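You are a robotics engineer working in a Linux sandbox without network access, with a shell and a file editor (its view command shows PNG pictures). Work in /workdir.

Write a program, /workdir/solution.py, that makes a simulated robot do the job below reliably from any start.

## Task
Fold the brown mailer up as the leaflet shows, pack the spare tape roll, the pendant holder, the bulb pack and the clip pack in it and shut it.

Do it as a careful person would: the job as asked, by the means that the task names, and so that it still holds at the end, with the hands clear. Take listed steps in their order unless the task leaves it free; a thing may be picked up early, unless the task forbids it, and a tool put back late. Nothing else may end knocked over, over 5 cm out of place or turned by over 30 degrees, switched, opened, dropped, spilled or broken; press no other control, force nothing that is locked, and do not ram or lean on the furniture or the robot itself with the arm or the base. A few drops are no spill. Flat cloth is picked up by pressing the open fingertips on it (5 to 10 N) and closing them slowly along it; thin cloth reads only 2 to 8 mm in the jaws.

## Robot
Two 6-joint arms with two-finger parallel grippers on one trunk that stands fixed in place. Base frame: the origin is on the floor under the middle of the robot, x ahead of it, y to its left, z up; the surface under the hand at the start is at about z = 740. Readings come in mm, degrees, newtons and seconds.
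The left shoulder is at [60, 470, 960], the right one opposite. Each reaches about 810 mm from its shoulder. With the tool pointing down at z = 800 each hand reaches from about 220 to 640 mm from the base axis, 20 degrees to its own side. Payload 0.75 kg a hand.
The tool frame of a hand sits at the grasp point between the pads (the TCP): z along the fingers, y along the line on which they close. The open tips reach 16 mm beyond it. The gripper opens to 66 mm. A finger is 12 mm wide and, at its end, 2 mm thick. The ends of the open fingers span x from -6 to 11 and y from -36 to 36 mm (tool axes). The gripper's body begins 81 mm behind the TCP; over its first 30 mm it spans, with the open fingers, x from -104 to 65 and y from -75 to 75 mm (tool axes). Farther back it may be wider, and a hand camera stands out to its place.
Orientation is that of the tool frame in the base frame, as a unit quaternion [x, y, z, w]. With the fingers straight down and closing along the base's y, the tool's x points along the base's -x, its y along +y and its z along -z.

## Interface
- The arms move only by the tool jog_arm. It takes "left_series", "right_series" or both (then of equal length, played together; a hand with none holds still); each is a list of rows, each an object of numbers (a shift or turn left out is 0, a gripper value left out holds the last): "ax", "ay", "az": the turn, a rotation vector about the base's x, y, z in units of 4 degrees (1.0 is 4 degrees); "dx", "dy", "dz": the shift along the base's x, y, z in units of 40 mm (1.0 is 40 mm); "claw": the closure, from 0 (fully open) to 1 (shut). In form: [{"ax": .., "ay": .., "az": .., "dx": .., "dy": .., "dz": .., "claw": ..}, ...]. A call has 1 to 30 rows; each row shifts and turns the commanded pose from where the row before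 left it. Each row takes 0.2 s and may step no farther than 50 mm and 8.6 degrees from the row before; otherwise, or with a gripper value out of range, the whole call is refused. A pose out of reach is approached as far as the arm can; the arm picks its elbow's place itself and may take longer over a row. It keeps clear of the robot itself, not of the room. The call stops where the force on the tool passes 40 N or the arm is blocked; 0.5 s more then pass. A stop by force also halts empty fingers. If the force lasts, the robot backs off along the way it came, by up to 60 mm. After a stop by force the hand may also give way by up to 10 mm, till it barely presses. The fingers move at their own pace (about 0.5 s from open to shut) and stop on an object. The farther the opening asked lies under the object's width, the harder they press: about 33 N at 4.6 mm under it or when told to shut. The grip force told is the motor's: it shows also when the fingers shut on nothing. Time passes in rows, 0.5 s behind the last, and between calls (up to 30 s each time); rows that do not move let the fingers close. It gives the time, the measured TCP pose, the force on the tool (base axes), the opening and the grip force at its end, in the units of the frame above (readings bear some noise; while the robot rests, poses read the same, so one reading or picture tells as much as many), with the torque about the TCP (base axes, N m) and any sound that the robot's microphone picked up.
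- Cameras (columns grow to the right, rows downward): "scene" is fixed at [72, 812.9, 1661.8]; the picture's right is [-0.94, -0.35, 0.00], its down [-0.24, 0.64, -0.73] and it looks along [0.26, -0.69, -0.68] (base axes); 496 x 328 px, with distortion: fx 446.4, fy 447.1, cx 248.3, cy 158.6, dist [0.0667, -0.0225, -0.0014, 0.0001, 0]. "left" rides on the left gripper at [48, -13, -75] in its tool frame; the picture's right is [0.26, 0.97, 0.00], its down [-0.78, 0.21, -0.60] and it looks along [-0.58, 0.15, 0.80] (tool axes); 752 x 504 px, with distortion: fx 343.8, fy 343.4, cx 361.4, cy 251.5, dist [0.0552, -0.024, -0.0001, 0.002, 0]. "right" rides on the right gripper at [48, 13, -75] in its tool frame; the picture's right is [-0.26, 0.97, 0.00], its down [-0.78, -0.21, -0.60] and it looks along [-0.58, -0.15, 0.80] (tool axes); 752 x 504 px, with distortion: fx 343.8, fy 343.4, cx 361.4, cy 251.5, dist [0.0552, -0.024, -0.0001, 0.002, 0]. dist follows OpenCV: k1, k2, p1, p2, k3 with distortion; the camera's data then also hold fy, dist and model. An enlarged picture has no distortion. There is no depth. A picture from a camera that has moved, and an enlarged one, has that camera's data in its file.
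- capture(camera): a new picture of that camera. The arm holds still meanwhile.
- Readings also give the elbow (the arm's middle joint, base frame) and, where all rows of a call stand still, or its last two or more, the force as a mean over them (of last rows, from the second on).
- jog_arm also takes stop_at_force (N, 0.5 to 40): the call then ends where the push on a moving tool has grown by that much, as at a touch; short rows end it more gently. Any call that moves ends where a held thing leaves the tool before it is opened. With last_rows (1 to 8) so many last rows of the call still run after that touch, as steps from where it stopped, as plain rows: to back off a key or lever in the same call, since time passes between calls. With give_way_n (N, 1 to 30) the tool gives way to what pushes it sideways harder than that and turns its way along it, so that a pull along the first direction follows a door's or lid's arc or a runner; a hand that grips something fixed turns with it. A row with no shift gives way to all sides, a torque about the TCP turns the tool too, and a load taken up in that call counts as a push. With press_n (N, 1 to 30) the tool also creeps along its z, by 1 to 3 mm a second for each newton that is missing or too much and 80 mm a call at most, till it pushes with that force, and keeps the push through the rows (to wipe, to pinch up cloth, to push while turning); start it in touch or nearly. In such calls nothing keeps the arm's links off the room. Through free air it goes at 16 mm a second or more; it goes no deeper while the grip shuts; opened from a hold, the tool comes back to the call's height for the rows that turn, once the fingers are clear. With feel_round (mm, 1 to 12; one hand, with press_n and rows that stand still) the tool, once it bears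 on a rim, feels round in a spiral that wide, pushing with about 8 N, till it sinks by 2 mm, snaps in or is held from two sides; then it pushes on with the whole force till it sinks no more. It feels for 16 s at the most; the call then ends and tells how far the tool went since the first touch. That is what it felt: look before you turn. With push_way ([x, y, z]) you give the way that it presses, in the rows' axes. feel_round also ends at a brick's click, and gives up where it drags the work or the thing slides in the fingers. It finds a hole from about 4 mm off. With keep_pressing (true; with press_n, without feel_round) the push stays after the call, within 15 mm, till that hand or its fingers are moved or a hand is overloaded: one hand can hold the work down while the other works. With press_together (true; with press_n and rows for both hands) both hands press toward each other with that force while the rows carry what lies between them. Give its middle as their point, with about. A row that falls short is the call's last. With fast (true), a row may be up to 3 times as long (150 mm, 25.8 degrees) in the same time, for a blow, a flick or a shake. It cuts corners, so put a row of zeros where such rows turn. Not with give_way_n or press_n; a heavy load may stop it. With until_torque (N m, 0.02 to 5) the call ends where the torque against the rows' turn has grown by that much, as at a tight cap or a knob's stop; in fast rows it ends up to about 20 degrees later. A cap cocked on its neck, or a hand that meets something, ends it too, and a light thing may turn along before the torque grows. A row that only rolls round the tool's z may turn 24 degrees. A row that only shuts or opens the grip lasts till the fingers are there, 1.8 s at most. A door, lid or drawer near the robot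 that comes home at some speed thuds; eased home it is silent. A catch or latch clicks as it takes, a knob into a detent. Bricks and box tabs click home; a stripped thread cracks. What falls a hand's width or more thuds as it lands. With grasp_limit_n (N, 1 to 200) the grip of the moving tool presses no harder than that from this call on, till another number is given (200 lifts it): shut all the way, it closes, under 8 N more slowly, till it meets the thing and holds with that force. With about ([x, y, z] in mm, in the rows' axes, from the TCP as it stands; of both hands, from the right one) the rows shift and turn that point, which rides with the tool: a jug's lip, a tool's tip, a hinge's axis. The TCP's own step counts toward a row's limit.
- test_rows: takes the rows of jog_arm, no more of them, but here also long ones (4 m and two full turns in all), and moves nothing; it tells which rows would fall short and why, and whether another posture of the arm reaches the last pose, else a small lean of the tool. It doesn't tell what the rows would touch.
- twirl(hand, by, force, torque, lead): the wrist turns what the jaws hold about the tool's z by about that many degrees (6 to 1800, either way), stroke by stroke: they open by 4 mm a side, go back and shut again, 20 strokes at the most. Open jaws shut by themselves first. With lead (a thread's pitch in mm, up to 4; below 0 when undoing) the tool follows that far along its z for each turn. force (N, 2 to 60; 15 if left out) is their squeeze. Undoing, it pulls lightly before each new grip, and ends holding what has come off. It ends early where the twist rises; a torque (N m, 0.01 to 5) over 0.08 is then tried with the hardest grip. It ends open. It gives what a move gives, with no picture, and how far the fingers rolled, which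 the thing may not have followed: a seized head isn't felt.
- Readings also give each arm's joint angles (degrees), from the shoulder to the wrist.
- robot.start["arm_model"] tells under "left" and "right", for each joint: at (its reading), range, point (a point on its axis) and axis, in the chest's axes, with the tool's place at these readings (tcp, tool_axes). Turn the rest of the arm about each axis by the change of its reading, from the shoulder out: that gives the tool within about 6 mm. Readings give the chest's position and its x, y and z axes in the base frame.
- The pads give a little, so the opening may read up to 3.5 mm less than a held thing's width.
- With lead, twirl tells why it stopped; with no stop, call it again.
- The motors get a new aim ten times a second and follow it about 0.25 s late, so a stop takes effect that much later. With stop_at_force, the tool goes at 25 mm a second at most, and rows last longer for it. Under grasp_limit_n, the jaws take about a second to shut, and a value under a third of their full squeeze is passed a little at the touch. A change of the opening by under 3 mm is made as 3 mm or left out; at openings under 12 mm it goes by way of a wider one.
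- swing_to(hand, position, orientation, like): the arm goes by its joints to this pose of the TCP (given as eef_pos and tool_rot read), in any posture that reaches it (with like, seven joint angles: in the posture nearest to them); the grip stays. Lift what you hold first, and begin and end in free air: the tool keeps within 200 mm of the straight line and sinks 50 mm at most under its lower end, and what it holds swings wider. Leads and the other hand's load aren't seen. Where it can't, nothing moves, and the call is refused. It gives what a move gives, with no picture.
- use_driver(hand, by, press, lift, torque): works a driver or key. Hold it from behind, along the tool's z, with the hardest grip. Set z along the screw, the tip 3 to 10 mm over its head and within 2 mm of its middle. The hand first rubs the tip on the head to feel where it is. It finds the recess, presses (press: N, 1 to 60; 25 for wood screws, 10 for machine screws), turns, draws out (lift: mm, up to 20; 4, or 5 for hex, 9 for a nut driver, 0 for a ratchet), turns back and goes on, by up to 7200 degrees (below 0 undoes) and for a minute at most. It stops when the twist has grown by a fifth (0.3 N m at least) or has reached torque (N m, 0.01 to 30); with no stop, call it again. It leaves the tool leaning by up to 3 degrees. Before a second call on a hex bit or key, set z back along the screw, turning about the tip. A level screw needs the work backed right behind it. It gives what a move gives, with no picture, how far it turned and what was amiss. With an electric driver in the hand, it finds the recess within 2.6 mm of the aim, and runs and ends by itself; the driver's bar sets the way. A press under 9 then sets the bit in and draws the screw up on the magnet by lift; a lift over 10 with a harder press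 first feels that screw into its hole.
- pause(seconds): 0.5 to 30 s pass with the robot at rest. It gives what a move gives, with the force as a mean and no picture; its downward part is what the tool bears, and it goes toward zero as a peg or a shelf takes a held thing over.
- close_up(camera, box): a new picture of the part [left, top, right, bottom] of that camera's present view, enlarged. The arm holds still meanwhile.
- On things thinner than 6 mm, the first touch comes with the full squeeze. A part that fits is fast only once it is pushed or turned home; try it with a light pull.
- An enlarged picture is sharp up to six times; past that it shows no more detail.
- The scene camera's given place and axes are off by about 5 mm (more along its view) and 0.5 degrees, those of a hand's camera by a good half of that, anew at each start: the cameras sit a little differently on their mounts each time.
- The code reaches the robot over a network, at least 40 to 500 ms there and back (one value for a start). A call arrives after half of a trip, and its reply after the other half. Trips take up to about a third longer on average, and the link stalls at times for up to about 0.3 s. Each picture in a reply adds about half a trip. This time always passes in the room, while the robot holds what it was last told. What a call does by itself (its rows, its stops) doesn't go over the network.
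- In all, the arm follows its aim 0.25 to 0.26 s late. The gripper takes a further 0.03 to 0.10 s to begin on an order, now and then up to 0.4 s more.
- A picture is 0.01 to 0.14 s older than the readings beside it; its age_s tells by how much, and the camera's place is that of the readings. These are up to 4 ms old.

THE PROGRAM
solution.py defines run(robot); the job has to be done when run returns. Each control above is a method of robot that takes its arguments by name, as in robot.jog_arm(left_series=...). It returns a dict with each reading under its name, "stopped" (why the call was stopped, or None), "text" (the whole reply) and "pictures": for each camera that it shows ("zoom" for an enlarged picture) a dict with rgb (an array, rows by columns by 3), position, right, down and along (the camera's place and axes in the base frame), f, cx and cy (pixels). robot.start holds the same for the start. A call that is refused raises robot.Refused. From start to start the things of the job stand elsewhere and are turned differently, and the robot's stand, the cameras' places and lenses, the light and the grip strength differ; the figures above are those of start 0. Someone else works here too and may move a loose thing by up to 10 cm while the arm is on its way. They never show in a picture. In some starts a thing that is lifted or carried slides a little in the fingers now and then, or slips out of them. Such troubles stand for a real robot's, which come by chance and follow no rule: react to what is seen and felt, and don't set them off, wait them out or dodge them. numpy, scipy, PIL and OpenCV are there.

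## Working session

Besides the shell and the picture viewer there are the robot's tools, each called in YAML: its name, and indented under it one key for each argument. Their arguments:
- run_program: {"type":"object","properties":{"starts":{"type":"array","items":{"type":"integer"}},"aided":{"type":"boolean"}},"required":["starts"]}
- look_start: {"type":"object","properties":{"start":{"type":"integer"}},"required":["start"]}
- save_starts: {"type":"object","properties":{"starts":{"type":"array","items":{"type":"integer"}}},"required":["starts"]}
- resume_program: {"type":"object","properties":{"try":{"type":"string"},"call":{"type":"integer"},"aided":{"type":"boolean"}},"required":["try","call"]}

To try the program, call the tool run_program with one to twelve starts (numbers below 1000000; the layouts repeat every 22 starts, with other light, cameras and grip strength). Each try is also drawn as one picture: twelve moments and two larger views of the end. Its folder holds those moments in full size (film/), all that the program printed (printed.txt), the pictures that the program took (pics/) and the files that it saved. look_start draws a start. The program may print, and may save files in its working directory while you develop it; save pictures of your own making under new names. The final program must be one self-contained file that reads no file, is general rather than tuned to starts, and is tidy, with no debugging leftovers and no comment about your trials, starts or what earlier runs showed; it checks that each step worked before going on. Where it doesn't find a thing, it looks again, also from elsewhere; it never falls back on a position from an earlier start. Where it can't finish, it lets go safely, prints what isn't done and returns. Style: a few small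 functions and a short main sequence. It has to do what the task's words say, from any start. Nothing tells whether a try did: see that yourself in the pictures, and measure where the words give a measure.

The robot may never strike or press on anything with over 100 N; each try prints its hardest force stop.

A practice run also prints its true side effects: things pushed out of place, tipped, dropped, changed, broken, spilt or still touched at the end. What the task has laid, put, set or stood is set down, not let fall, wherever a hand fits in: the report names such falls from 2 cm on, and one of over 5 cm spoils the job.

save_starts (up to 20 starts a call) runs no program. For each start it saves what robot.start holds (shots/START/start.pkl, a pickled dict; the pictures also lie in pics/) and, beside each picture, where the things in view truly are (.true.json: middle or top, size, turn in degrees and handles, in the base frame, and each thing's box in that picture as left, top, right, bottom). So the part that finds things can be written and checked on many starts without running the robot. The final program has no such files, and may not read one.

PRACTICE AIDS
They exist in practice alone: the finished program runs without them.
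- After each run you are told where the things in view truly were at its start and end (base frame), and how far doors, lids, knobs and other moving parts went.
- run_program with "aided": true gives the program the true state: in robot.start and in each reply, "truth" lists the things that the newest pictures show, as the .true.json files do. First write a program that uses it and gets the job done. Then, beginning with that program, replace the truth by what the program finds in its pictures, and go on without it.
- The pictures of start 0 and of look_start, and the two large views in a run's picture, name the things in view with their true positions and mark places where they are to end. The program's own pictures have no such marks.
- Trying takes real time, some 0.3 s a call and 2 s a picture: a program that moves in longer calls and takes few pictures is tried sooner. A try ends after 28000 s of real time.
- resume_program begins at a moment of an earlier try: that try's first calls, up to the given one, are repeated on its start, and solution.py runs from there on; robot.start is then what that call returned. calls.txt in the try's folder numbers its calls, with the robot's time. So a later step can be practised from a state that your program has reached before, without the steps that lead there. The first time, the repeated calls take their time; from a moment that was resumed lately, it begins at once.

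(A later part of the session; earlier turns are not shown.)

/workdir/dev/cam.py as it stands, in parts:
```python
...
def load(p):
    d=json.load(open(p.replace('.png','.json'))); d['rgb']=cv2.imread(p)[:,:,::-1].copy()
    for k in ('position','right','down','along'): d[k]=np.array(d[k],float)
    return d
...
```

resume_program:
  try: "009_start13"
  call: 33
  aided: true

```text
start 13: the program ran to its end; ended at 84 s after 22 calls; force stops 0; side effects: spares is still touched; picture: runs/015_start13/film.png
truly, at the start (base frame, mm): brown mailer middle [342.0, -2.0, 741.0], turned -79.0 degrees; spare tape roll middle [335.0, 346.0, 748.0], turned 62.0 degrees; brown mailer inside top [346.0, -1.0, 743.0], turned -79.0 degrees; pendant holder middle [542.0, 233.0, 756.0], turned -69.0 degrees; bulb pack middle [413.0, -310.0, 755.0], turned -80.0 degrees; clip pack middle [509.0, -315.0, 751.0], turned -84.0 degrees; brown mailer right outer wall middle [366.0, -122.0, 741.0], turned to -0.0 degrees (shut 90.0, open 0.0); brown mailer right front ear middle [282.0, -131.0, 741.0], turned to -0.0 degrees (shut 90.0, open 0.0); brown mailer right wall top middle [372.0, -154.0, 741.0], turned to 0.0 degrees (shut 90.0, open 0.0); brown mailer right inner wall middle [378.0, -185.0, 741.0], turned to 0.0 degrees (shut 90.0, open 0.0); brown mailer right back ear middle [447.0, -98.0, 741.0], turned to 0.0 degrees (shut 90.0, open 0.0); brown mailer front wall middle [259.0, -18.0, 741.0], turned to 0.0 degrees (shut 90.0, open 0.0); brown mailer back wall middle [427.0, 14.0, 741.0], turned to -0.0 degrees (shut 90.0, open 0.0); brown mailer right lid wing middle [529.0, -71.0, 741.0], turned to 0.0 degrees (shut 90.0, open 0.0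); brown mailer left front ear middle [238.0, 95.0, 741.0], turned to -0.0 degrees (shut 90.0, open 0.0); brown mailer left outer wall middle [319.0, 118.0, 741.0], turned to -0.0 degrees (shut 90.0, open 0.0)
truly, at the end (base frame, mm): brown mailer middle [348.0, 6.0, 741.0], turned -79.0 degrees; spare tape roll middle [335.0, 346.0, 748.0], turned 62.0 degrees; brown mailer inside top [352.0, 7.0, 743.0], turned -79.0 degrees; pendant holder middle [542.0, 233.0, 756.0], turned -69.0 degrees; bulb pack middle [413.0, -310.0, 755.0], turned -80.0 degrees; clip pack middle [509.0, -315.0, 751.0], turned -84.0 degrees; brown mailer left inner wall middle [313.0, 190.0, 742.0], turned to -0.0 degrees (shut 90.0, open 0.0); brown mailer left wall top middle [319.0, 158.0, 742.0], turned to -0.0 degrees (shut 90.0, open 0.0); brown mailer back wall middle [432.0, 22.0, 742.0], turned to 0.0 degrees (shut 90.0, open 0.0); brown mailer front wall middle [264.0, -10.0, 742.0], turned to 0.0 degrees (shut 90.0, open 0.0); brown mailer right outer wall middle [371.0, -114.0, 742.0], turned to 0.0 degrees (shut 90.0, open 0.0); brown mailer left outer wall middle [325.0, 127.0, 742.0], turned to 0.0 degrees (shut 90.0, open 0.0); brown mailer right back ear middle [452.0, -91.0, 742.0], turned to 0.0 degrees (shut 90.0, open 0.0); brown mailer right front ear middle [287.0, -122.0, 742.0], turned to 0.0 degrees (shut 90.0, open 0.0); brown mailer right wall top middle [377.0, -146.0, 742.0], turned to -0.0 degrees (shut 90.0, open 0.0); brown mailer left back ear middle [409.0, 135.0, 742.0], turned to 0.0 degrees (shut 90.0, open 0.0)
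truly, parts that move: brown mailer right outer wall turns from 90 (shut) to 0 (open) degrees: -0 at the start, -0 to -0 on the way, 0 at the end; brown mailer right front ear turns from 90 (shut) to 0 (open) degrees: -0 at the start, -0 to -0 on the way, 0 at the end; brown mailer right wall top turns from 90 (shut) to 0 (open) degrees: 0 at the start, 0 to 0 on the way, -0 at the end; brown mailer right inner wall turns from 90 (shut) to 0 (open) degrees: 0 at the start, 0 to 0 on the way, -0 at the end; brown mailer right back ear turns from 90 (shut) to 0 (open) degrees: 0 at the start, 0 to 0 on the way, 0 at the end; brown mailer front wall turns from 90 (shut) to 0 (open) degrees: 0 at the start, 0 to 0 on the way, 0 at the end; brown mailer back wall turns from 90 (shut) to 0 (open) degrees: -0 at the start, -0 to -0 on the way, 0 at the end; brown mailer right lid wing turns from 90 (shut) to 0 (open) degrees: 0 at the start, 0 to 0 on the way, 0 at the end
[-5.6 -6.7 18.5]
47 65.9 [  0.3 217.    1. ] [ 2.3 -0.9 -1.4] M[348, 6, 741] y11 t0 
CK edge 47
49 65.9 [  1.6 196.2  35.4] [-0.6  0.7 -4.8] M[348, 6, 741] y11 t0 
51 65.9 [  0.9 173.1  49.8] [-3.3  4.4 -0.2] M[348, 6, 741] y11 t0 
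53 65.9 [ -0.7 217.4  51.6] [-0.7  1.3 -1.4] M[348, 6, 741] y11 t0 
55 65.9 [ -0.7 216.   52.4] [ 0.5 -0.1 -0.8] M[348, 6, 741] y11 t0
```

```bash
cd /workdir && ls dev runs && cat dev/mk.sh && cat dev/base.py
```

```text
dev:
arm.py
base.py
cal.py
calib.py
cam.py
devtools.py
errfit.py
exp1.py
exp2.py
exp3.py
exp4.py
fric.py
geo0.py
mk.sh
model.py
mont.py
off.py
stiff.py
tipfit.py

runs:
003_start4
004_start4
005_start4
006_start12
006_start21
007_start12
007_start21
008_start4
009_start13
010_start13
011_start13
012_start13
013_start13
014_start13
015_start13
cd /workdir; cat dev/base.py dev/arm.py dev/model.py dev/cal.py $(for f in "$@"; do echo dev/$f.py; done) dev/devtools.py > solution.py; python3 -c "
import runpy; runpy.run_path('solution.py')"
import numpy as np, cv2, json, pickle
from scipy.spatial.transform import Rotation as Rot
from scipy.optimize import least_squares
from scipy.ndimage import map_coordinates, gaussian_filter

X, Y, Z = np.eye(3)
TABLE = 740.0
TIP = np.array([2.9, 0, 16])                  # the middle of the fingertips in the tool frame
JOINTS = [0, 1, 3, 4, 5, 6]                   # the six joints that move, among the seven read
FRICTION = np.array([.18, 1.05, .5, .22, .3, .3])   # dead band of each joint, degrees


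def unit(v):
    v = np.asarray(v, float)
    return v / np.linalg.norm(v)


def rotv(v):
    return Rot.from_rotvec(v).as_matrix()


def logr(R):
    return Rot.from_matrix(R).as_rotvec()


def rot(axis, deg):
    return rotv(unit(axis) * np.radians(deg))


def frame(z, x):
    z = unit(z)
    x = unit(np.asarray(x, float) - np.dot(x, z) * z)
    return np.column_stack([x, np.cross(z, x), z])


def aim(az, tilt, roll=0):
    """Tool pointing down, leaning by tilt towards azimuth az; at roll 0 its camera is underneath."""
    return rot(Z, az) @ rot(Y, -tilt) @ np.diag([-1., 1, -1]) @ rot(Z, roll)


class Chain:
    """Kinematics of one arm; err holds joint offsets, a base shift and two link stretches."""

    def __init__(self, model, chest, err=np.zeros(11)):
        self.at = np.array(model['at'])[JOINTS] - err[:6]
        self.range = np.array(model['range'])[JOINTS]
        pts = np.vstack([np.array(model['point'])[JOINTS], model['tcp']]) + chest + err[6:9]
        pts[2:] += err[9] * unit(pts[2] - pts[1])
        pts[4:] += err[10] * unit(pts[4] - pts[2])
        self.points, self.tcp = pts[:6], pts[6]
        self.axes = np.array([unit(model['axis'][i]) for i in JOINTS])
        u, _, v = np.linalg.svd(np.array(model['tool_axes']).T)
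        self.R = u @ v

    def fk(self, q):
        R, t, pts, axes = np.eye(3), np.zeros(3), [], []
        for p, a, Ri in zip(self.points, self.axes, rotv(self.axes * np.radians(q - self.at)[:, None])):
            pts.append(R @ p + t)
            axes.append(R @ a)
            t = t + R @ (p - Ri @ p)
            R = R @ Ri
        return R @ self.tcp + t, R @ self.R, np.array(pts), np.array(axes)

    def jac(self, q):
        p, R, pts, axes = self.fk(q)
        return p, R, np.vstack([np.cross(axes, p - pts).T, axes.T])

    def ik(self, p, R, q, steps=40):
        W = np.r_[1, 1, 1, 200, 200, 200]
        for _ in range(steps):
            p0, R0, J = self.jac(q)
            e = np.r_[p - p0, logr(R @ R0.T)] * W
            if np.linalg.norm(e) < 0.03:
                break
            J = J * W[:, None]
            d = np.linalg.solve(J.T @ J + 25 * np.eye(6), J.T @ e)
            d *= min(1, 0.35 / np.abs(d).max())
            q = np.clip(q + np.degrees(d), self.range[:, 0] + 2, self.range[:, 1] - 2)
        return q, np.linalg.norm(e)

    def posture(self, p, R, flip=False):
        """Joint values for a pose, worked out afresh: elbow up, wrist bent down (or, with flip, over)."""
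        pts, q = self.points, self.at.copy()
        wrist = p - R[:, 2] * np.linalg.norm(self.tcp - pts[4]) - pts[1]
        old = pts[4] - pts[1]
        q[0] += np.degrees(np.arctan2(wrist[1], wrist[0]) - np.arctan2(old[1], old[0])) * self.axes[0][2]
        a, b = np.linalg.norm(pts[2] - pts[1]), np.linalg.norm(pts[4] - pts[2])
        angles = []
        for w in (wrist, old):
            c = np.clip(np.linalg.norm(w), 60, a + b - 1)
            angles.append((np.arctan2(w[2], np.hypot(*w[:2])) + np.arccos((a * a + c * c - b * b) / (2 * a * c)),
                           np.arccos((a * a + b * b - c * c) / (2 * a * b))))
        q[1:3] -= np.degrees(np.subtract(*angles))
        q[3:] = 0
        _, R0, _, axes = self.fk(q)
        B = frame(axes[3], np.cross(axes[4], axes[3]))
        w = Rot.from_matrix(B.T @ R @ R0.T @ B).as_euler('ZYZ', degrees=True)
        if flip:
            w = np.array([w[0] + 180, -w[1], w[2] + 180])
        q[3:] = (w * [1, 1, np.sign(axes[3] @ axes[5])] + 180) % 360 - 180
        return q

    def sag(self, q):
        """How far the weight of the arm pulls each joint off its command, degrees."""
        p, R, pts, axes = self.fk(q)
        masses = [(0.8, (pts[1] + pts[2]) / 2), (0.55, (pts[2] + pts[3]) / 2), (0.4, (pts[3] + pts[4]) / 2),
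                  (0.1, pts[4]), (0.7, p - R[:, 2] * 115)]
        moment = [sum(m * 9.81e-3 * (c - pts[j]) for m, c in masses[max(j - 1, 0):]) for j in range(6)]
        load = np.sum(np.cross(moment, -Z) * axes, 1)
        return np.array([0, .18, .12, .6, .4, 0]) * load
```

```bash
cd /workdir && cat dev/arm.py dev/model.py
```

```text
class Failed(Exception):
    """A step that could not be done."""


class Arm:
    """One arm, moved in true (calibrated) coordinates; poses are those of the fingertips' middle."""

    def __init__(self, name, start):
        self.name, self.side = name, 1 if name == 'left' else -1
        self.model, self.chest = start['arm_model'][name], np.array(start['chest position'])
        self.nominal = self.true = Chain(self.model, self.chest)
        self.mount = np.zeros(6)
        self.claw = 0.0
        self.bias = np.zeros(6)
        self.read(start)
        self.cmd, self.goal, self.lean = self.q.copy(), self.q.copy(), np.zeros(6)

    def read(self, reply):
        get = lambda key: np.array(reply[f'{self.name}_{key}'], float)
        self.read_p, self.read_R = get('eef_pos'), Rot.from_quat(get('tool_rot')).as_matrix()
        q = get('joint angles')[JOINTS]
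        p, R, J = self.nominal.jac(q)
        J = J[:3] * np.radians(1)
        self.q = q + np.linalg.solve(J.T @ J + 9 * np.eye(6), J.T @ (self.read_p - p))
        self.opening, self.force = float(get('opening')), get('force')

    def pose(self, q=None):
        p, R = self.true.fk(self.q if q is None else q)[:2]
        return p + R @ TIP, R

    def solve(self, p, R, q=None):
        q, miss = self.true.ik(p - R @ TIP, R, self.goal if q is None else q)
        if miss > 1.5:
            raise Failed(f'the {self.name} hand cannot reach {np.round(p)}')
        return q

    def line(self, poses, speed, turn):
        """Joint values for rows of 0.2 s along straight lines through the poses."""
        (p0, R0), q, out = self.pose(self.goal), self.goal, []
        for p, R in poses:
            w = logr(R @ R0.T)
            n = max(1, int(np.ceil(max(np.linalg.norm(p - p0) / speed, np.degrees(np.linalg.norm(w)) / turn) * 5)))
            for t in np.arange(1, n + 1) / n:
                q = self.solve(p0 + (p - p0) * t, rotv(w * t) @ R0, q)
                out.append(q)
            p0, R0 = p, R
        return out

    def commands(self, path, relax):
        """Commands that lead each joint by its friction and sag, and at last rest in the dead band."""
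        out, prev = [], self.goal
        for q in path:
            step = q - prev
            self.lean = np.where(np.abs(step) > 0.02, np.sign(step), self.lean)
            out.append(q + FRICTION * self.lean - self.true.sag(q) - self.bias)
            prev = q
        self.goal = prev
        if relax:
            out += [out[-1], out[-1] - FRICTION * self.lean]
            self.lean = np.zeros(6)
        return out

    def row(self, cmd):
        (p0, R0), (p1, R1) = self.nominal.fk(self.cmd)[:2], self.nominal.fk(cmd)[:2]
        values = np.r_[(p1 - p0) / 40, np.degrees(logr(R1 @ R0.T)) / 4, self.claw]
        self.cmd = cmd
        return dict(zip(('dx', 'dy', 'dz', 'ax', 'ay', 'az', 'claw'), map(float, values)))

    def step_size(self, a, b):
        (p0, R0), (p1, R1) = self.nominal.fk(a)[:2], self.nominal.fk(b)[:2]
        return max(np.linalg.norm(p1 - p0) / 48, np.degrees(np.linalg.norm(logr(R1 @ R0.T))) / 8.3)


class Rig:
    """Both arms and the cameras."""

    def __init__(self, robot):
        self.robot = robot
        self.left, self.right = Arm('left', robot.start), Arm('right', robot.start)
        self.arms = (self.left, self.right)
        self.scene = np.zeros(6)

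    def call(self, tool, **args):
        reply = getattr(self.robot, tool)(**args)
        if 'left_eef_pos' in reply:
            for arm in self.arms:
                arm.read(reply)
        return reply

    def swing(self, arm, p, R, flip=False):
        """A joint move through free air."""
        q = arm.solve(p, R, arm.nominal.posture(p - R @ TIP, R, flip))
        cmd = q + FRICTION * np.sign(q - arm.q) - arm.true.sag(q)
        pc, Rc = arm.nominal.fk(cmd)[:2]
        try:
            reply = self.call('swing_to', hand=arm.name, position=pc.tolist(), like=np.insert(cmd, 2, 0).tolist(),
                              orientation=Rot.from_matrix(Rc).as_quat().tolist())
        except self.robot.Refused as why:
            raise Failed(f'no way for the {arm.name} arm to {np.round(p)}: {why}')
        arm.cmd, arm.goal, arm.lean, arm.bias = cmd, q, np.zeros(6), np.zeros(6)
        if reply['stopped']:
            raise Failed(f'the {arm.name} arm was stopped: {reply["stopped"]}')

    def play(self, cmds, **options):
        """Sends joint commands, one list an arm, as rows; tells why the rows stopped, if they did."""
        n = max(len(c) for c in cmds.values())
        rows = {arm: [] for arm in cmds}
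        for k in range(n):
            aims = {arm: c[min(k, len(c) - 1)] for arm, c in cmds.items()}
            parts = int(max(arm.step_size(arm.cmd, c) for arm, c in aims.items()) * 1.05) + 1
            for arm, c in aims.items():
                rows[arm] += [arm.row(q) for q in np.linspace(arm.cmd, c, parts + 1)[1:]]
        for k in range(0, len(rows[arm]), 30):
            reply = self.call('jog_arm', **{a.name + '_series': r[k:k + 30] for a, r in rows.items()}, **options)
            if reply['stopped']:
                for a in cmds:
                    a.goal, a.cmd = a.q.copy(), a.q - a.true.sag(a.q)
                return reply['stopped']

    def move(self, paths, speed=120, turn=35, relax=True, **options):
        """Moves the fingertips along lists of poses, {arm: [(p, R), ...]}, the arms keeping in step."""
        lines = {arm: arm.line(poses, speed, turn) for arm, poses in paths.items()}
        n = max(len(q) for q in lines.values())
        for arm, q in lines.items():
            q = np.array([arm.goal] + q)
            at = np.linspace(0, len(q) - 1, n + 1)[1:]
            lines[arm] = np.column_stack([np.interp(at, np.arange(len(q)), c) for c in q.T])
        return self.play({arm: arm.commands(q, relax) for arm, q in lines.items()}, **options)

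    def settle(self, *arms, tol=1.0, tries=4):
        """Works off what friction has left of a move through free air."""
        for _ in range(tries):
            cmds = {}
            for arm in arms:
                (p, R), (pg, Rg) = arm.pose(), arm.pose(arm.goal)
                if np.linalg.norm(p - pg) > tol or np.linalg.norm(logr(R @ Rg.T)) > 0.02:
                    miss = arm.goal - arm.q
                    arm.bias = np.clip(arm.bias - 0.7 * miss, -0.6, 0.6)
                    rest = arm.goal - arm.true.sag(arm.goal)
                    push = arm.goal - arm.true.sag(arm.goal) + FRICTION * np.sign(miss) * (np.abs(miss) > 0.04)
                    push -= arm.bias * (np.abs(miss) > 0.04)
                    cmds[arm] = [push, push, rest]
            if not cmds:
                break
            self.play(cmds)
        for arm in arms:
            arm.bias = np.zeros(6)

    def grip(self, arm, opening, **options):
        arm.claw = float(np.clip(1 - opening / 66, 0, 1))
        self.play({arm: [arm.cmd]}, **options)

    def picture(self, camera, box=None):
        """A picture with its camera put where it truly is."""
        reply = self.call('capture', camera=camera) if box is None else self.call('close_up', camera=camera, box=box)
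        pic = dict(reply['pictures'][camera if box is None else 'zoom'])
        return self.place(pic, camera)

    def place(self, pic, camera):
        axes = np.column_stack([pic['right'], pic['down'], pic['along']])
        if camera == 'scene':
            pic['p'], pic['R'] = pic['position'] + self.scene[:3], rotv(self.scene[3:] / 300) @ axes
        else:
            arm = getattr(self, camera)
            pic['q'], pic['on_tool'] = arm.q.copy(), (arm.read_R.T @ (pic['position'] - arm.read_p), arm.read_R.T @ axes)
            pic['p'], pic['R'] = hand_camera(arm.true, arm.mount, pic)
        pic['camera'] = camera
        return pic


def hand_camera(chain, mount, pic):
    p, R = chain.fk(pic['q'])[:2]
    return p + R @ (pic['on_tool'][0] + mount[:3]), R @ rotv(mount[3:] / 300) @ pic['on_tool'][1]


def project(pic, P, pose=None):
    p, R = pose or (pic['p'], pic['R'])
    c = (np.asarray(P, float) - p) @ R
    z = np.maximum(c[..., 2], 1e-3)
    x, y = np.clip(c[..., 0] / z, -1.6, 1.6), np.clip(c[..., 1] / z, -1.6, 1.6)
    k = pic.get('dist')
    if k is not None:
        r2 = x * x + y * y
        g = 1 + k[0] * r2 + k[1] * r2 * r2
        x, y = x * g + 2 * k[2] * x * y + k[3] * (r2 + 2 * x * x), y * g + k[2] * (r2 + 2 * y * y) + 2 * k[3] * x * y
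    return np.stack([pic['f'] * x + pic['cx'], pic.get('fy', pic['f']) * y + pic['cy']], -1)
TABLE=740.0
def mirror(pts): return [(u,-v) for u,v in pts[::-1]]
def both(pts): return pts+mirror(pts)
def blank_panels():
    """name -> (parent, hinge point, outward direction, outline) in the flat blank's frame"""
    notch=[(-114.5+10.5*np.sin(a),10.5*np.cos(a)) for a in np.linspace(0,np.pi/2,4)[:-1]]
    corner=[(254+22*np.sin(a),56+22*np.cos(a)) for a in np.linspace(0,np.pi/2,5)]
    P={'base':(None,(0,0),(1,0),both([(-56.5,93.4),(56.5,93.4)])),
       'front':('base',(-56.5,0),(-1,0),both(notch[::-1]+[(-114.5,91),(-56.5,91)])+[(-104,0)]),
       'back':('base',(56.5,0),(1,0),both([(56.5,91),(114.5,91)])),
       'lid':('back',(114.5,0),(1,0),both([(114.5,83.3),(225.5,83.3)])),
       'tuck':('lid',(224.2,0),(1,0),both([(224.2,78)]+corner))}
    ear=[(59.7,90),(59.7,138.5),(63.5,142.3),(97.3,142.3),(111,117.5),(112.7,90)]
    wing=[(117.5,82.1),(119,90),(122.5,98),(128,105.5),(135,113),(148,123),(163,132),(201.5,132),(218.5,82.1)]
    for s,n in ((1,'L'),(-1,'R')):
        side=(lambda p:p) if s>0 else mirror
        P['outer'+n]=('base',(0,93.4*s),(0,s),side([(-56.5,93.4),(-58,101),(-58,152.7),(58,152.7),(58,101),(56.5,93.4)]))
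        P['top'+n]=('outer'+n,(0,151.4*s),(0,s),side([(-54,151.4),(-54,158.4),(54,158.4),(54,151.4)]))
        tab=[(17.5,215.4),(19.5,218.4),(37.5,218.4),(39.5,215.4)]
        P['inner'+n]=('top'+n,(0,158.4*s),(0,s),side([(-54,158.4),(-51,215.4)]+[(-u,v) for u,v in tab[::-1]]+tab+[(51,215.4),(54,158.4)]))
        P['bear'+n]=('back',(0,90*s),(0,s),side(ear))
        P['fear'+n]=('front',(0,90*s),(0,s),side([(-u,v) for u,v in ear[::-1]]))
        P['wing'+n]=('lid',(0,82.1*s),(0,s),side(wing))
    return P
PANELS=blank_panels()
```

```bash
cd /workdir && cat dev/cal.py dev/devtools.py dev/exp3.py dev/exp4.py dev/off.py dev/mont.py
```

```text
def flat_outline(step=3):
    """Points on the rim of the flat blank and its slots, with their outward normals."""
    polys = [np.array(p[3], np.float32) for p in PANELS.values()]
    slots = [np.float32([(a * 18, b * 85), (a * 41.5, b * 85), (a * 41.5, b * 89.5), (a * 18, b * 89.5)])
             for a in (1, -1) for b in (1, -1)]
    out = []
    for k, poly in enumerate(polys + slots):
        solid = k < len(polys)
        sign = np.sign(cv2.contourArea(poly, True)) * (1 if solid else -1)
        for a, b in zip(poly, np.roll(poly, -1, 0)):
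            length = np.linalg.norm(b - a)
            if length < 4:
                continue
            normal = sign * np.array([b[1] - a[1], a[0] - b[0]]) / length
            n = int(length / step)
            for p in a + (b - a) * ((np.arange(n) + .5) / n)[:, None]:
                if not solid or all(cv2.pointPolygonTest(q, tuple(map(float, p + normal)), False) < 0 for q in polys):
                    out.append(np.r_[p, normal])
    return np.array(out)


OUTLINE = flat_outline()


def on_table(pose, uv, z=TABLE + 3):
    c, s = np.cos(np.radians(pose[2])), np.sin(np.radians(pose[2]))
    return np.c_[pose[0] + c * uv[:, 0] - s * uv[:, 1], pose[1] + s * uv[:, 0] + c * uv[:, 1], np.full(len(uv), z)]


def card_mask(rgb):
    r, g, b = rgb.astype(np.float32).transpose(2, 0, 1)
    return ((r - b) / (r + b + 20) > 0.12) & (r > 45) & (r > g)


def shifted(pic, x):
    return pic['p'] + x[:3], rotv(x[3:] / 300) @ pic['R']


def match_outline(pic, pose, radii):
    """Moves the camera till the flat blank's outline lies on the picture's edges; gives the matches."""
    rgb = pic['rgb']
    dark = cv2.morphologyEx((rgb.max(2) < 48).astype(np.uint8), cv2.MORPH_OPEN, np.ones((9, 9)))
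    dark = cv2.dilate(dark, np.ones((5, 5))).astype(np.float32)
    red, card = gaussian_filter(rgb[..., 0].astype(np.float32), 0.7), gaussian_filter(card_mask(rgb) * 1.0, 0.7)
    uv, out = OUTLINE[:, :2], OUTLINE[:, 2:]
    W, Wn, Wt = (on_table(pose, uv + d) for d in (0, out * 0.5, out[:, ::-1] * [.5, -.5]))
    x = np.zeros(6)
    for radius in radii:
        cam = shifted(pic, x)
        q = project(pic, W, cam)
        n = (project(pic, Wt, cam) - q)[:, ::-1] * [1, -1]
        n *= (np.sign(((project(pic, Wn, cam) - q) * n).sum(1)) / (np.linalg.norm(n, axis=1) + 1e-9))[:, None]
        ok = (q > 3).all(1) & (q < np.array(rgb.shape[1::-1]) - 4).all(1)
        ok &= (W - cam[0]) @ cam[1][:, 2] > 0.55 * np.linalg.norm(W - cam[0], axis=1)
        s = np.arange(-radius - 1, radius + 1.01, 0.5)
        S = q[:, None] + s[None, :, None] * n[:, None]
        sample = lambda im: map_coordinates(im, [S[..., 1], S[..., 0]], order=1, mode='nearest')
        profile, s = sample(card if radius > 5 else red), s[2:-2]
        drop = np.where(sample(dark)[:, 2:-2] > 0, 0, profile[:, :-4] - profile[:, 4:])
        i, k = np.arange(len(q)), np.clip(np.argmax(drop * (1 - 0.3 * np.abs(s) / radius), 1), 1, len(s) - 2)
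        a, b, c = drop[i, k - 1], drop[i, k], drop[i, k + 1]
        seen = q + (s[k] + 0.25 * np.clip((a - c) / np.minimum(a - 2 * b + c, -1e-6), -1, 1))[:, None] * n
        ok &= b > (0.4 if radius > 5 else 15)
        if ok.sum() < 40:
            return None
        miss = lambda y: ((project(pic, W[ok], shifted(pic, y)) - seen[ok]) * n[ok]).sum(1)
        x = least_squares(lambda y: np.r_[miss(y), y * 0.02], x, loss='cauchy', f_scale=max(0.7, radius / 6)).x
    good = np.abs(miss(x)) < 1.2
    if good.mean() < 0.8 or good.sum() < 100:
        return None
    J = np.column_stack([(miss(x + d * 0.1) - miss(x))[good] / 0.1 for d in np.eye(6)])
    return dict(x=x, cam=shifted(pic, x), cov=np.linalg.inv(J.T @ J / 0.8 + 1e-4 * np.eye(6)))


def fit_arm(arm, views):
    """Joint offsets, link lengths and camera mount that explain where the hand's camera was found."""
    spread = np.r_[1.5, 1.5, 1.5, 3, 2, 3, 6, 6, 3, 2, 2, 3, 3, 3, 1.6, 1.6, 1.6]
    weights = [np.linalg.inv(np.linalg.cholesky(m['cov'] + np.diag([.25] * 3 + [.4] * 3))) for _, m in views]

    def miss(x):
        chain, out = Chain(arm.model, arm.chest, x[:11]), [x / spread]
        for (pic, match), w in zip(views, weights):
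            p, R = hand_camera(chain, x[11:], pic)
            out.append(w @ np.r_[match['cam'][0] - p, logr(match['cam'][1] @ R.T) * 300])
        return np.concatenate(out)

    fit = least_squares(miss, np.zeros(17), loss='soft_l1', f_scale=2)
    arm.true, arm.mount = Chain(arm.model, arm.chest, fit.x[:11]), fit.x[11:]
    return np.sqrt(np.mean(fit.fun[17:] ** 2)), fit.x


def calibrate(rig, arm, pose):
    """Looks at the flat blank from several postures to learn where this hand truly is."""
    views, s = [], arm.side
    for az, tilt, roll, u, v, back in ((-40, 0, 0, 0, 40, 190), (-90, 35, -70, 0, 60, 170), (-95, 40, -150, 0, 50, 150),
                                       (-20, 35, -120, 20, 30, 170), (-10, 20, 0, -30, 60, 130), (-50, 30, 80, 20, 20, 170),
                                       (-10, 45, 130, 10, 60, 150), (-110, 25, 100, 0, 50, 150), (-90, 20, 0, 0, 90, 120)):
        R = aim(az * s, tilt, roll * s)
        sight = R @ unit([-0.25, 0, 1])
        p = on_table(pose, np.array([[u, v * s]]))[0] + sight / sight[2] * back
        try:
            rig.swing(arm, p, R)
        except Failed as why:
            print(why)
            continue
        pic = rig.picture(arm.name)
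        match = match_outline(pic, pose, (50, 40, 30, 20, 12, 8, 5, 3, 3) if len(views) < 3 else (20, 12, 8, 5, 3, 3))
        if match:
            views.append((pic, match))
            rms, x = fit_arm(arm, views)
    print(arm.name, len(views), round(rms, 2), np.round(x, 1))
    return views


# ---------------------------------------------------------------- development only
import os, traceback, io, sys
np.set_printoptions(precision=1, suppress=True, linewidth=160)
_L = {'back wall':(56.5,0),'front wall':(-56.5,0),'left outer wall':(0,93.3),'right outer wall':(0,-93.3)}
_N = {'back wall':'back','front wall':'front','lid':'lid','tuck flap':'tuck'}
for _s in ('left','right'):
    for _a,_b in (('outer wall','outer'),('wall top','top'),('inner wall','inner'),('back ear','bear'),('front ear','fear'),('lid wing','wing')):
        _N[f'{_s} {_a}']=_b+_s[0].upper()
class Dev:
    def __init__(s, robot):
        s.r=robot; s.start=robot.start; s.Refused=robot.Refused; s.n=0; s.truth=robot.start.get('truth',[]); s.log=[]
    def __getattr__(s,k):
        def f(**a):
            out=getattr(s.r,k)(**a); s.n+=1
            if 'truth' in out: s.truth=out['truth']
            s.log.append((s.n,k,a,{x:y for x,y in out.items() if x!='pictures'}))
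            if out.get('stopped'): print('  !stopped',s.n,out['stopped'])
            for ln in out['text'].split('\n'):
                if any(w in ln.lower() for w in ('sound','click','short','thud','heard')): print('  !',s.n,ln[:200])
            return out
        return f
def tpose(T):
    A=[];B=[]
    for t in T:
        n=t['name'][13:]
        if 'pivot' in t and n in _L: A.append(_L[n]);B.append(t['pivot'][:2])
        if t['name']=='brown mailer': A.append((0,0));B.append(t['centre'][:2]);y0=t['yaw']+90;c0=t['centre'][:2]
    A=np.array(A,float);B=np.array(B)
    return least_squares(lambda x:np.r_[(on_table(x,A)[:,:2]-B).ravel(),x[2]-y0],[*c0,y0]).x
def tstate(rig):
    T=rig.robot.truth; m=[t for t in T if t['name']=='brown mailer']
    s=f"M{[int(v) for v in m[0]['centre']]} y{m[0]['yaw']+90:.0f} t{m[0]['tilt']} " if m else ''
    return s+' '.join(f"{_N[t['name'][13:]]}={t['now']:.0f}" for t in sorted(T,key=lambda t:_N.get(t['name'][13:],'')) if 'now' in t and abs(t['now'])>=1)
def zoom(rig,c,w=130,cam='scene'):
    d=rig.scenepic; q=project(d,np.array(c,float)); h=w*d['f']/np.linalg.norm(np.array(c)-d['p'])
    H,W=d['rgb'].shape[:2]; h=min(h,W/2-1); x=np.clip(q[0]-h,0,W-2*h); y=np.clip(q[1]-h*.66,0,H-h*1.32)
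    return rig.picture('scene',[int(x),int(y),int(x+2*h),int(y+1.32*h)])
def ckpt(rig,name):
    r=rig.robot; rig.robot=None
    os.makedirs('ck',exist_ok=True)
    pickle.dump((r.n,{k:v for k,v in rig.__dict__.items() if k not in('left','right','arms')},[{k:(v.__dict__ if isinstance(v,Chain) else v) for k,v in a.__dict__.items()} for a in rig.arms]),open(f'ck_{name}.pkl','wb'))
    rig.robot=r; print('CK',name,r.n)
def restore(robot,path):
    n,d,arms=pickle.load(open(path,'rb')); rig=Rig.__new__(Rig); rig.__dict__.update(d); rig.robot=robot; robot.n=n; rig.arms=[]
    for s in arms:
        a=Arm.__new__(Arm); a.__dict__.update(s)
        for k in('nominal','true'): c=Chain.__new__(Chain); c.__dict__.update(s[k]); setattr(a,k,c)
        rig.arms.append(a)
    rig.left,rig.right=rig.arms; return rig
def run(robot):
    dev=Dev(robot)
    try: main(dev)
    except Exception: print(traceback.format_exc()[-900:])
    pickle.dump(dev.log,open('log.pkl','wb'))
def park(rig,arm): rig.swing(arm,np.array([330,430.*arm.side,1000]),aim(0,0))
def main(robot):
    rig=Rig(robot); pose=tpose(robot.truth); rig.pose=pose; print(pose)
    for a in rig.arms: park(rig,a)
    pic=rig.picture('scene'); m=match_outline(pic,pose,(8,6,4,3,3)); print(m['x']); rig.scene=m['x']; rig.scenepic=rig.place(pic,'scene')
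    for a in rig.arms:
        calibrate(rig,a,pose); park(rig,a)
    ckpt(rig,'cal')
    L,R=rig.arms
    P=lambda u,v,z: on_table(pose,np.array([[u,v]],float),TABLE+z)[0]
    for a in rig.arms:
        rig.grip(a,0); Rr=aim(-90*a.side,30,0)
        rig.swing(a,P(0,80*a.side,100),Rr)
        for t in (P(0,80*a.side,40),P(20,80*a.side,42),P(20,60*a.side,20),P(20,60*a.side,12)):
            rig.move({a:[(t,Rr)]}); e=a.pose()[0]-t; rig.settle(a); print(e,a.pose()[0]-t,robot.n)
        for z in (8,4,0,-4,-8,-4,0,4,8):
            rig.move({a:[(P(20,60*a.side,z),Rr)]},relax=False); print(z,a.pose()[0]-P(20,60*a.side,0),a.force)
        rig.move({a:[(P(0,120*a.side,120),Rr)]})
def main(robot):
    rig=restore(robot,'/workdir/runs/009_start13/ck_cal.pkl'); pose=rig.pose; yaw=pose[2]
    L,R=rig.arms
    P=lambda u,v,z: on_table(pose,np.array([[u,v]],float),TABLE+z)[0]
    M=lambda p: rot(Z,-yaw)@(p-P(0,0,0))
    rig.grip(R,0); Rr=aim(90+yaw,35,0)
    rig.swing(R,P(0,-20,60),Rr)
    rig.move({R:[(P(0,-20,-18),Rr)]},speed=60); print(R.force)
    Rl=aim(-90+yaw,15,-90); dn=Rl[:,1]*np.sign(-Rl[2,1])
    f=lambda u,v,z:(P(u,v,z)-dn*33,Rl)
    rig.swing(L,*f(0,222,70)); rig.picture('left'); pose[:]=tpose(robot.truth)
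    rig.move({L:[f(0,219,6)]}); rig.settle(L)
    rig.move({L:[f(0,217,0.7)]}); rig.settle(L,tol=0.5)
    def rep(): rig.picture('left'); print(robot.n,L.opening,M(L.pose()[0]+dn*(L.opening/2)),L.force,tstate(rig))
    rep(); ckpt(rig,'edge')
    arc=lambda a,r:f(0,155+r*np.cos(np.radians(a)),r*np.sin(np.radians(a)))
    rig.move({L:[f(0,212,0.3)]+[arc(a,55) for a in (5,10,20,30,40)]},speed=40,relax=False); rep()
    rig.move({L:[arc(a,53) for a in (50,60,70)]},speed=40,relax=False); rep()
    rig.move({L:[arc(40,80)]},speed=60); rep()
    rig.call('pause',seconds=10); rep()
import runpy,pickle,sys
import numpy as np
G=runpy.run_path('/workdir/solution.py'); globals().update(G)
st=pickle.load(open('/workdir/shots/13/start.pkl','rb'))
L,R=Arm('left',st),Arm('right',st)
import sys, cv2, numpy as np
def montage(files, cols, scale=1.0, labels=None):
    ims=[cv2.imread(f) if isinstance(f,str) else f for f in files]
    h=max(i.shape[0] for i in ims); w=max(i.shape[1] for i in ims)
    rows=(len(ims)+cols-1)//cols
    out=np.zeros((rows*h,cols*w,3),np.uint8)
    for k,i in enumerate(ims):
        i=i.copy()
        if labels: cv2.putText(i,str(labels[k]),(5,25),0,0.8,(0,255,255),2)
        out[k//cols*h:k//cols*h+i.shape[0],k%cols*w:k%cols*w+i.shape[1]]=i
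    if scale!=1: out=cv2.resize(out,None,fx=scale,fy=scale,interpolation=cv2.INTER_AREA if scale<1 else cv2.INTER_CUBIC)
    return out
```

View /workdir/start0/pics/000_scene.png

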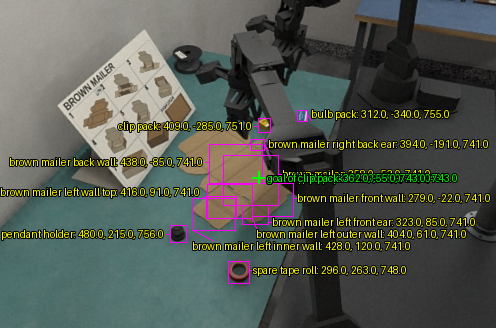

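```bash
cd /workdir && ls v runs/015_start13 runs/015_start13/pics runs/015_start13/film; python3 -c "
import json,glob
f=sorted(glob.glob('shots/13/pics/*.true.json'))
print(f)
for t in json.load(open(f[0])):print(t)
" | cut -c1-420 | head -30
```

```text
runs/015_start13:
calls.txt
ck
ck_edge.pkl
film
film.png
log.pkl
pics
printed.txt
solution.py

runs/015_start13/film:
00_46s.png
01_51s.png
02_51s.png
03_57s.png
04_57s.png
05_63s.png
06_63s.png
07_69s.png
08_69s.png
09_84s.png
10_84s.png
11_84s.png

runs/015_start13/pics:
048_left.json
048_left.png
059_left.json
059_left.png
062_left.json
062_left.png
064_left.json
064_left.png
066_left.json
066_left.png
069_left.json
069_left.png

v:
a.png
b.png
top.png
['shots/13/pics/000_left.true.json', 'shots/13/pics/000_right.true.json', 'shots/13/pics/000_scene.true.json']
time_s
things
```

```bash
cd /workdir && python3 -c "
import json,glob
f=sorted(glob.glob('shots/13/pics/*.true.json'))
for t in json.load(open(f[2]))['things']:print(t)
" | cut -c1-420 | head -30; cat runs/015_start13/printed.txt; cat runs/014_start13/printed.txt
```

```text
{'name': 'brown mailer', 'centre': [342.0, -2.0, 741.0], 'size': [186.0, 113.0, 3.0], 'yaw': -79.0, 'tilt': 0, 'foot_top_z': [740.0, 743.0], 'box': [199, 157, 253, 211]}
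{'name': 'spare tape roll', 'centre': [335.0, 346.0, 748.0], 'size': [49.0, 49.0, 17.0], 'yaw': 62.0, 'tilt': 0, 'foot_top_z': [740.0, 757.0], 'box': [211, 105, 224, 115]}
{'name': 'brown mailer inside', 'top': [346.0, -1.0, 743.0], 'size': [142.0, 86.0], 'yaw': -79.0}
{'name': 'pendant holder', 'centre': [542.0, 233.0, 756.0], 'size': [38.0, 38.0, 32.0], 'yaw': -69.0, 'tilt': 0, 'foot_top_z': [740.0, 772.0], 'box': [275, 119, 285, 131]}
{'name': 'bulb pack', 'centre': [413.0, -310.0, 755.0], 'size': [56.0, 30.0, 30.0], 'yaw': -80.0, 'tilt': 0, 'foot_top_z': [740.0, 770.0], 'box': [252, 263, 273, 297]}
{'name': 'clip pack', 'centre': [509.0, -315.0, 751.0], 'size': [50.0, 36.0, 22.0], 'yaw': -84.0, 'tilt': 0, 'foot_top_z': [740.0, 762.0], 'box': [295, 264, 318, 294]}
{'name': 'brown mailer right outer wall', 'centre': [366.0, -122.0, 741.0], 'moves': 'turns', 'axis': [-0.98, -0.19, 0.0], 'pivot': [360.0, -94.0, 741.0], 'now': -0.0, 'shut_open': [90.0, 0.0], 'box': [212, 202, 260, 230]}
{'name': 'brown mailer right front ear', 'centre': [282.0, -131.0, 741.0], 'handles': [[290.0, -149.0, 741.0]], 'moves': 'turns', 'axis': [-0.98, -0.19, 0.0], 'pivot': [275.0, -107.0, 741.0], 'now': -0.0, 'shut_open': [90.0, 0.0], 'box': [191, 211, 215, 231]}
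{'name': 'brown mailer right wall top', 'centre': [372.0, -154.0, 741.0], 'moves': 'turns', 'axis': [-0.98, -0.19, 0.0], 'pivot': [372.0, -150.0, 741.0], 'now': 0.0, 'shut_open': [90.0, 0.0], 'box': [219, 219, 259, 231]}
{'name': 'brown mailer right inner wall', 'centre': [378.0, -185.0, 741.0], 'handles': [[382.0, -206.0, 741.0]], 'moves': 'turns', 'axis': [-0.98, -0.19, 0.0], 'pivot': [373.0, -157.0, 741.0], 'now': 0.0, 'shut_open': [90.0, 0.0], 'box': [219, 221, 265, 250]}
{'name': 'brown mailer right back ear', 'centre': [447.0, -98.0, 741.0], 'handles': [[447.0, -118.0, 741.0]], 'moves': 'turns', 'axis': [-0.98, -0.19, 0.0], 'pivot': [444.0, -74.0, 741.0], 'now': 0.0, 'shut_open': [90.0, 0.0], 'box': [254, 196, 275, 216]}
{'name': 'brown mailer front wall', 'centre': [259.0, -18.0, 741.0], 'moves': 'turns', 'axis': [-0.19, 0.98, 0.0], 'pivot': [287.0, -13.0, 741.0], 'now': 0.0, 'shut_open': [90.0, 0.0], 'box': [181, 165, 212, 216]}
{'name': 'brown mailer back wall', 'centre': [427.0, 14.0, 741.0], 'moves': 'turns', 'axis': [0.19, -0.98, 0.0], 'pivot': [398.0, 9.0, 741.0], 'now': -0.0, 'shut_open': [90.0, 0.0], 'box': [236, 154, 273, 201]}
{'name': 'brown mailer right lid wing', 'centre': [529.0, -71.0, 741.0], 'handles': [[545.0, -88.0, 741.0]], 'moves': 'turns', 'axis': [-0.98, -0.19, 0.0], 'pivot': [523.0, -50.0, 741.0], 'now': 0.0, 'shut_open': [90.0, 0.0], 'box': [273, 187, 308, 204]}
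{'name': 'brown mailer left front ear', 'centre': [238.0, 95.0, 741.0], 'handles': [[238.0, 114.0, 741.0]], 'moves': 'turns', 'axis': [0.98, 0.19, 0.0], 'pivot': [241.0, 70.0, 741.0], 'now': -0.0, 'shut_open': [90.0, 0.0], 'box': [181, 154, 199, 168]}
{'name': 'brown mailer left outer wall', 'centre': [319.0, 118.0, 741.0], 'moves': 'turns', 'axis': [0.98, 0.19, 0.0], 'pivot': [325.0, 90.0, 741.0], 'now': -0.0, 'shut_open': [90.0, 0.0], 'box': [196, 145, 235, 164]}
[-5.6 -6.7 18.5]
47 65.9 [  0.3 217.    1. ] [ 2.3 -0.9 -1.4] M[348, 6, 741] y11 t0 
CK edge 47
49 65.9 [  1.6 196.2  35.4] [-0.6  0.7 -4.8] M[348, 6, 741] y11 t0 
51 65.9 [  0.9 173.1  49.8] [-3.3  4.4 -0.2] M[348, 6, 741] y11 t0 
53 65.9 [ -0.7 217.4  51.6] [-0.7  1.3 -1.4] M[348, 6, 741] y11 t0 
55 65.9 [ -0.7 216.   52.4] [ 0.5 -0.1 -0.8] M[348, 6, 741] y11 t0 
47 65.9 [  2.4 215.8   0.6] [ 3.5 -0.4 -1.6] M[346, 5, 741] y11 t0 
49 65.9 [  2.6 214.3   0.3] [2.  6.5 2.2] M[347, 4, 741] y11 t0 
51 60.6 [  1.8 213.5   1.1] [ 0.4  4.  -0.2] M[347, 3, 741] y11 t0 
53 54.1 [  1.4 211.9   3. ] [-0.6  4.2 -0.6] M[348, 2, 741] y11 t0 
55 48.8 [  1.5 210.4   4.6] [ 1.   4.9 -0.5] M[349, 1, 741] y11 t0 innerL=1 topL=1
57 40.3 [  1.1 208.    7.1] [-0.5  4.7 -1.9] M[350, -1, 741] y11 t0 innerL=3 topL=2
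59 31.2 [  1.7 204.5  10.9] [-1.2  7.   0.7] M[351, -4, 741] y12 t0 innerL=5 topL=4
61 15.2 [ -0.8 197.7  16.5] [-1.1  0.7 -1.6] M[352, -6, 741] y12 t0 
63 0.0 [ -0.5 190.9  22.4] [ 0.5  0.9 -1.1] M[352, -6, 741] y12 t0 
```

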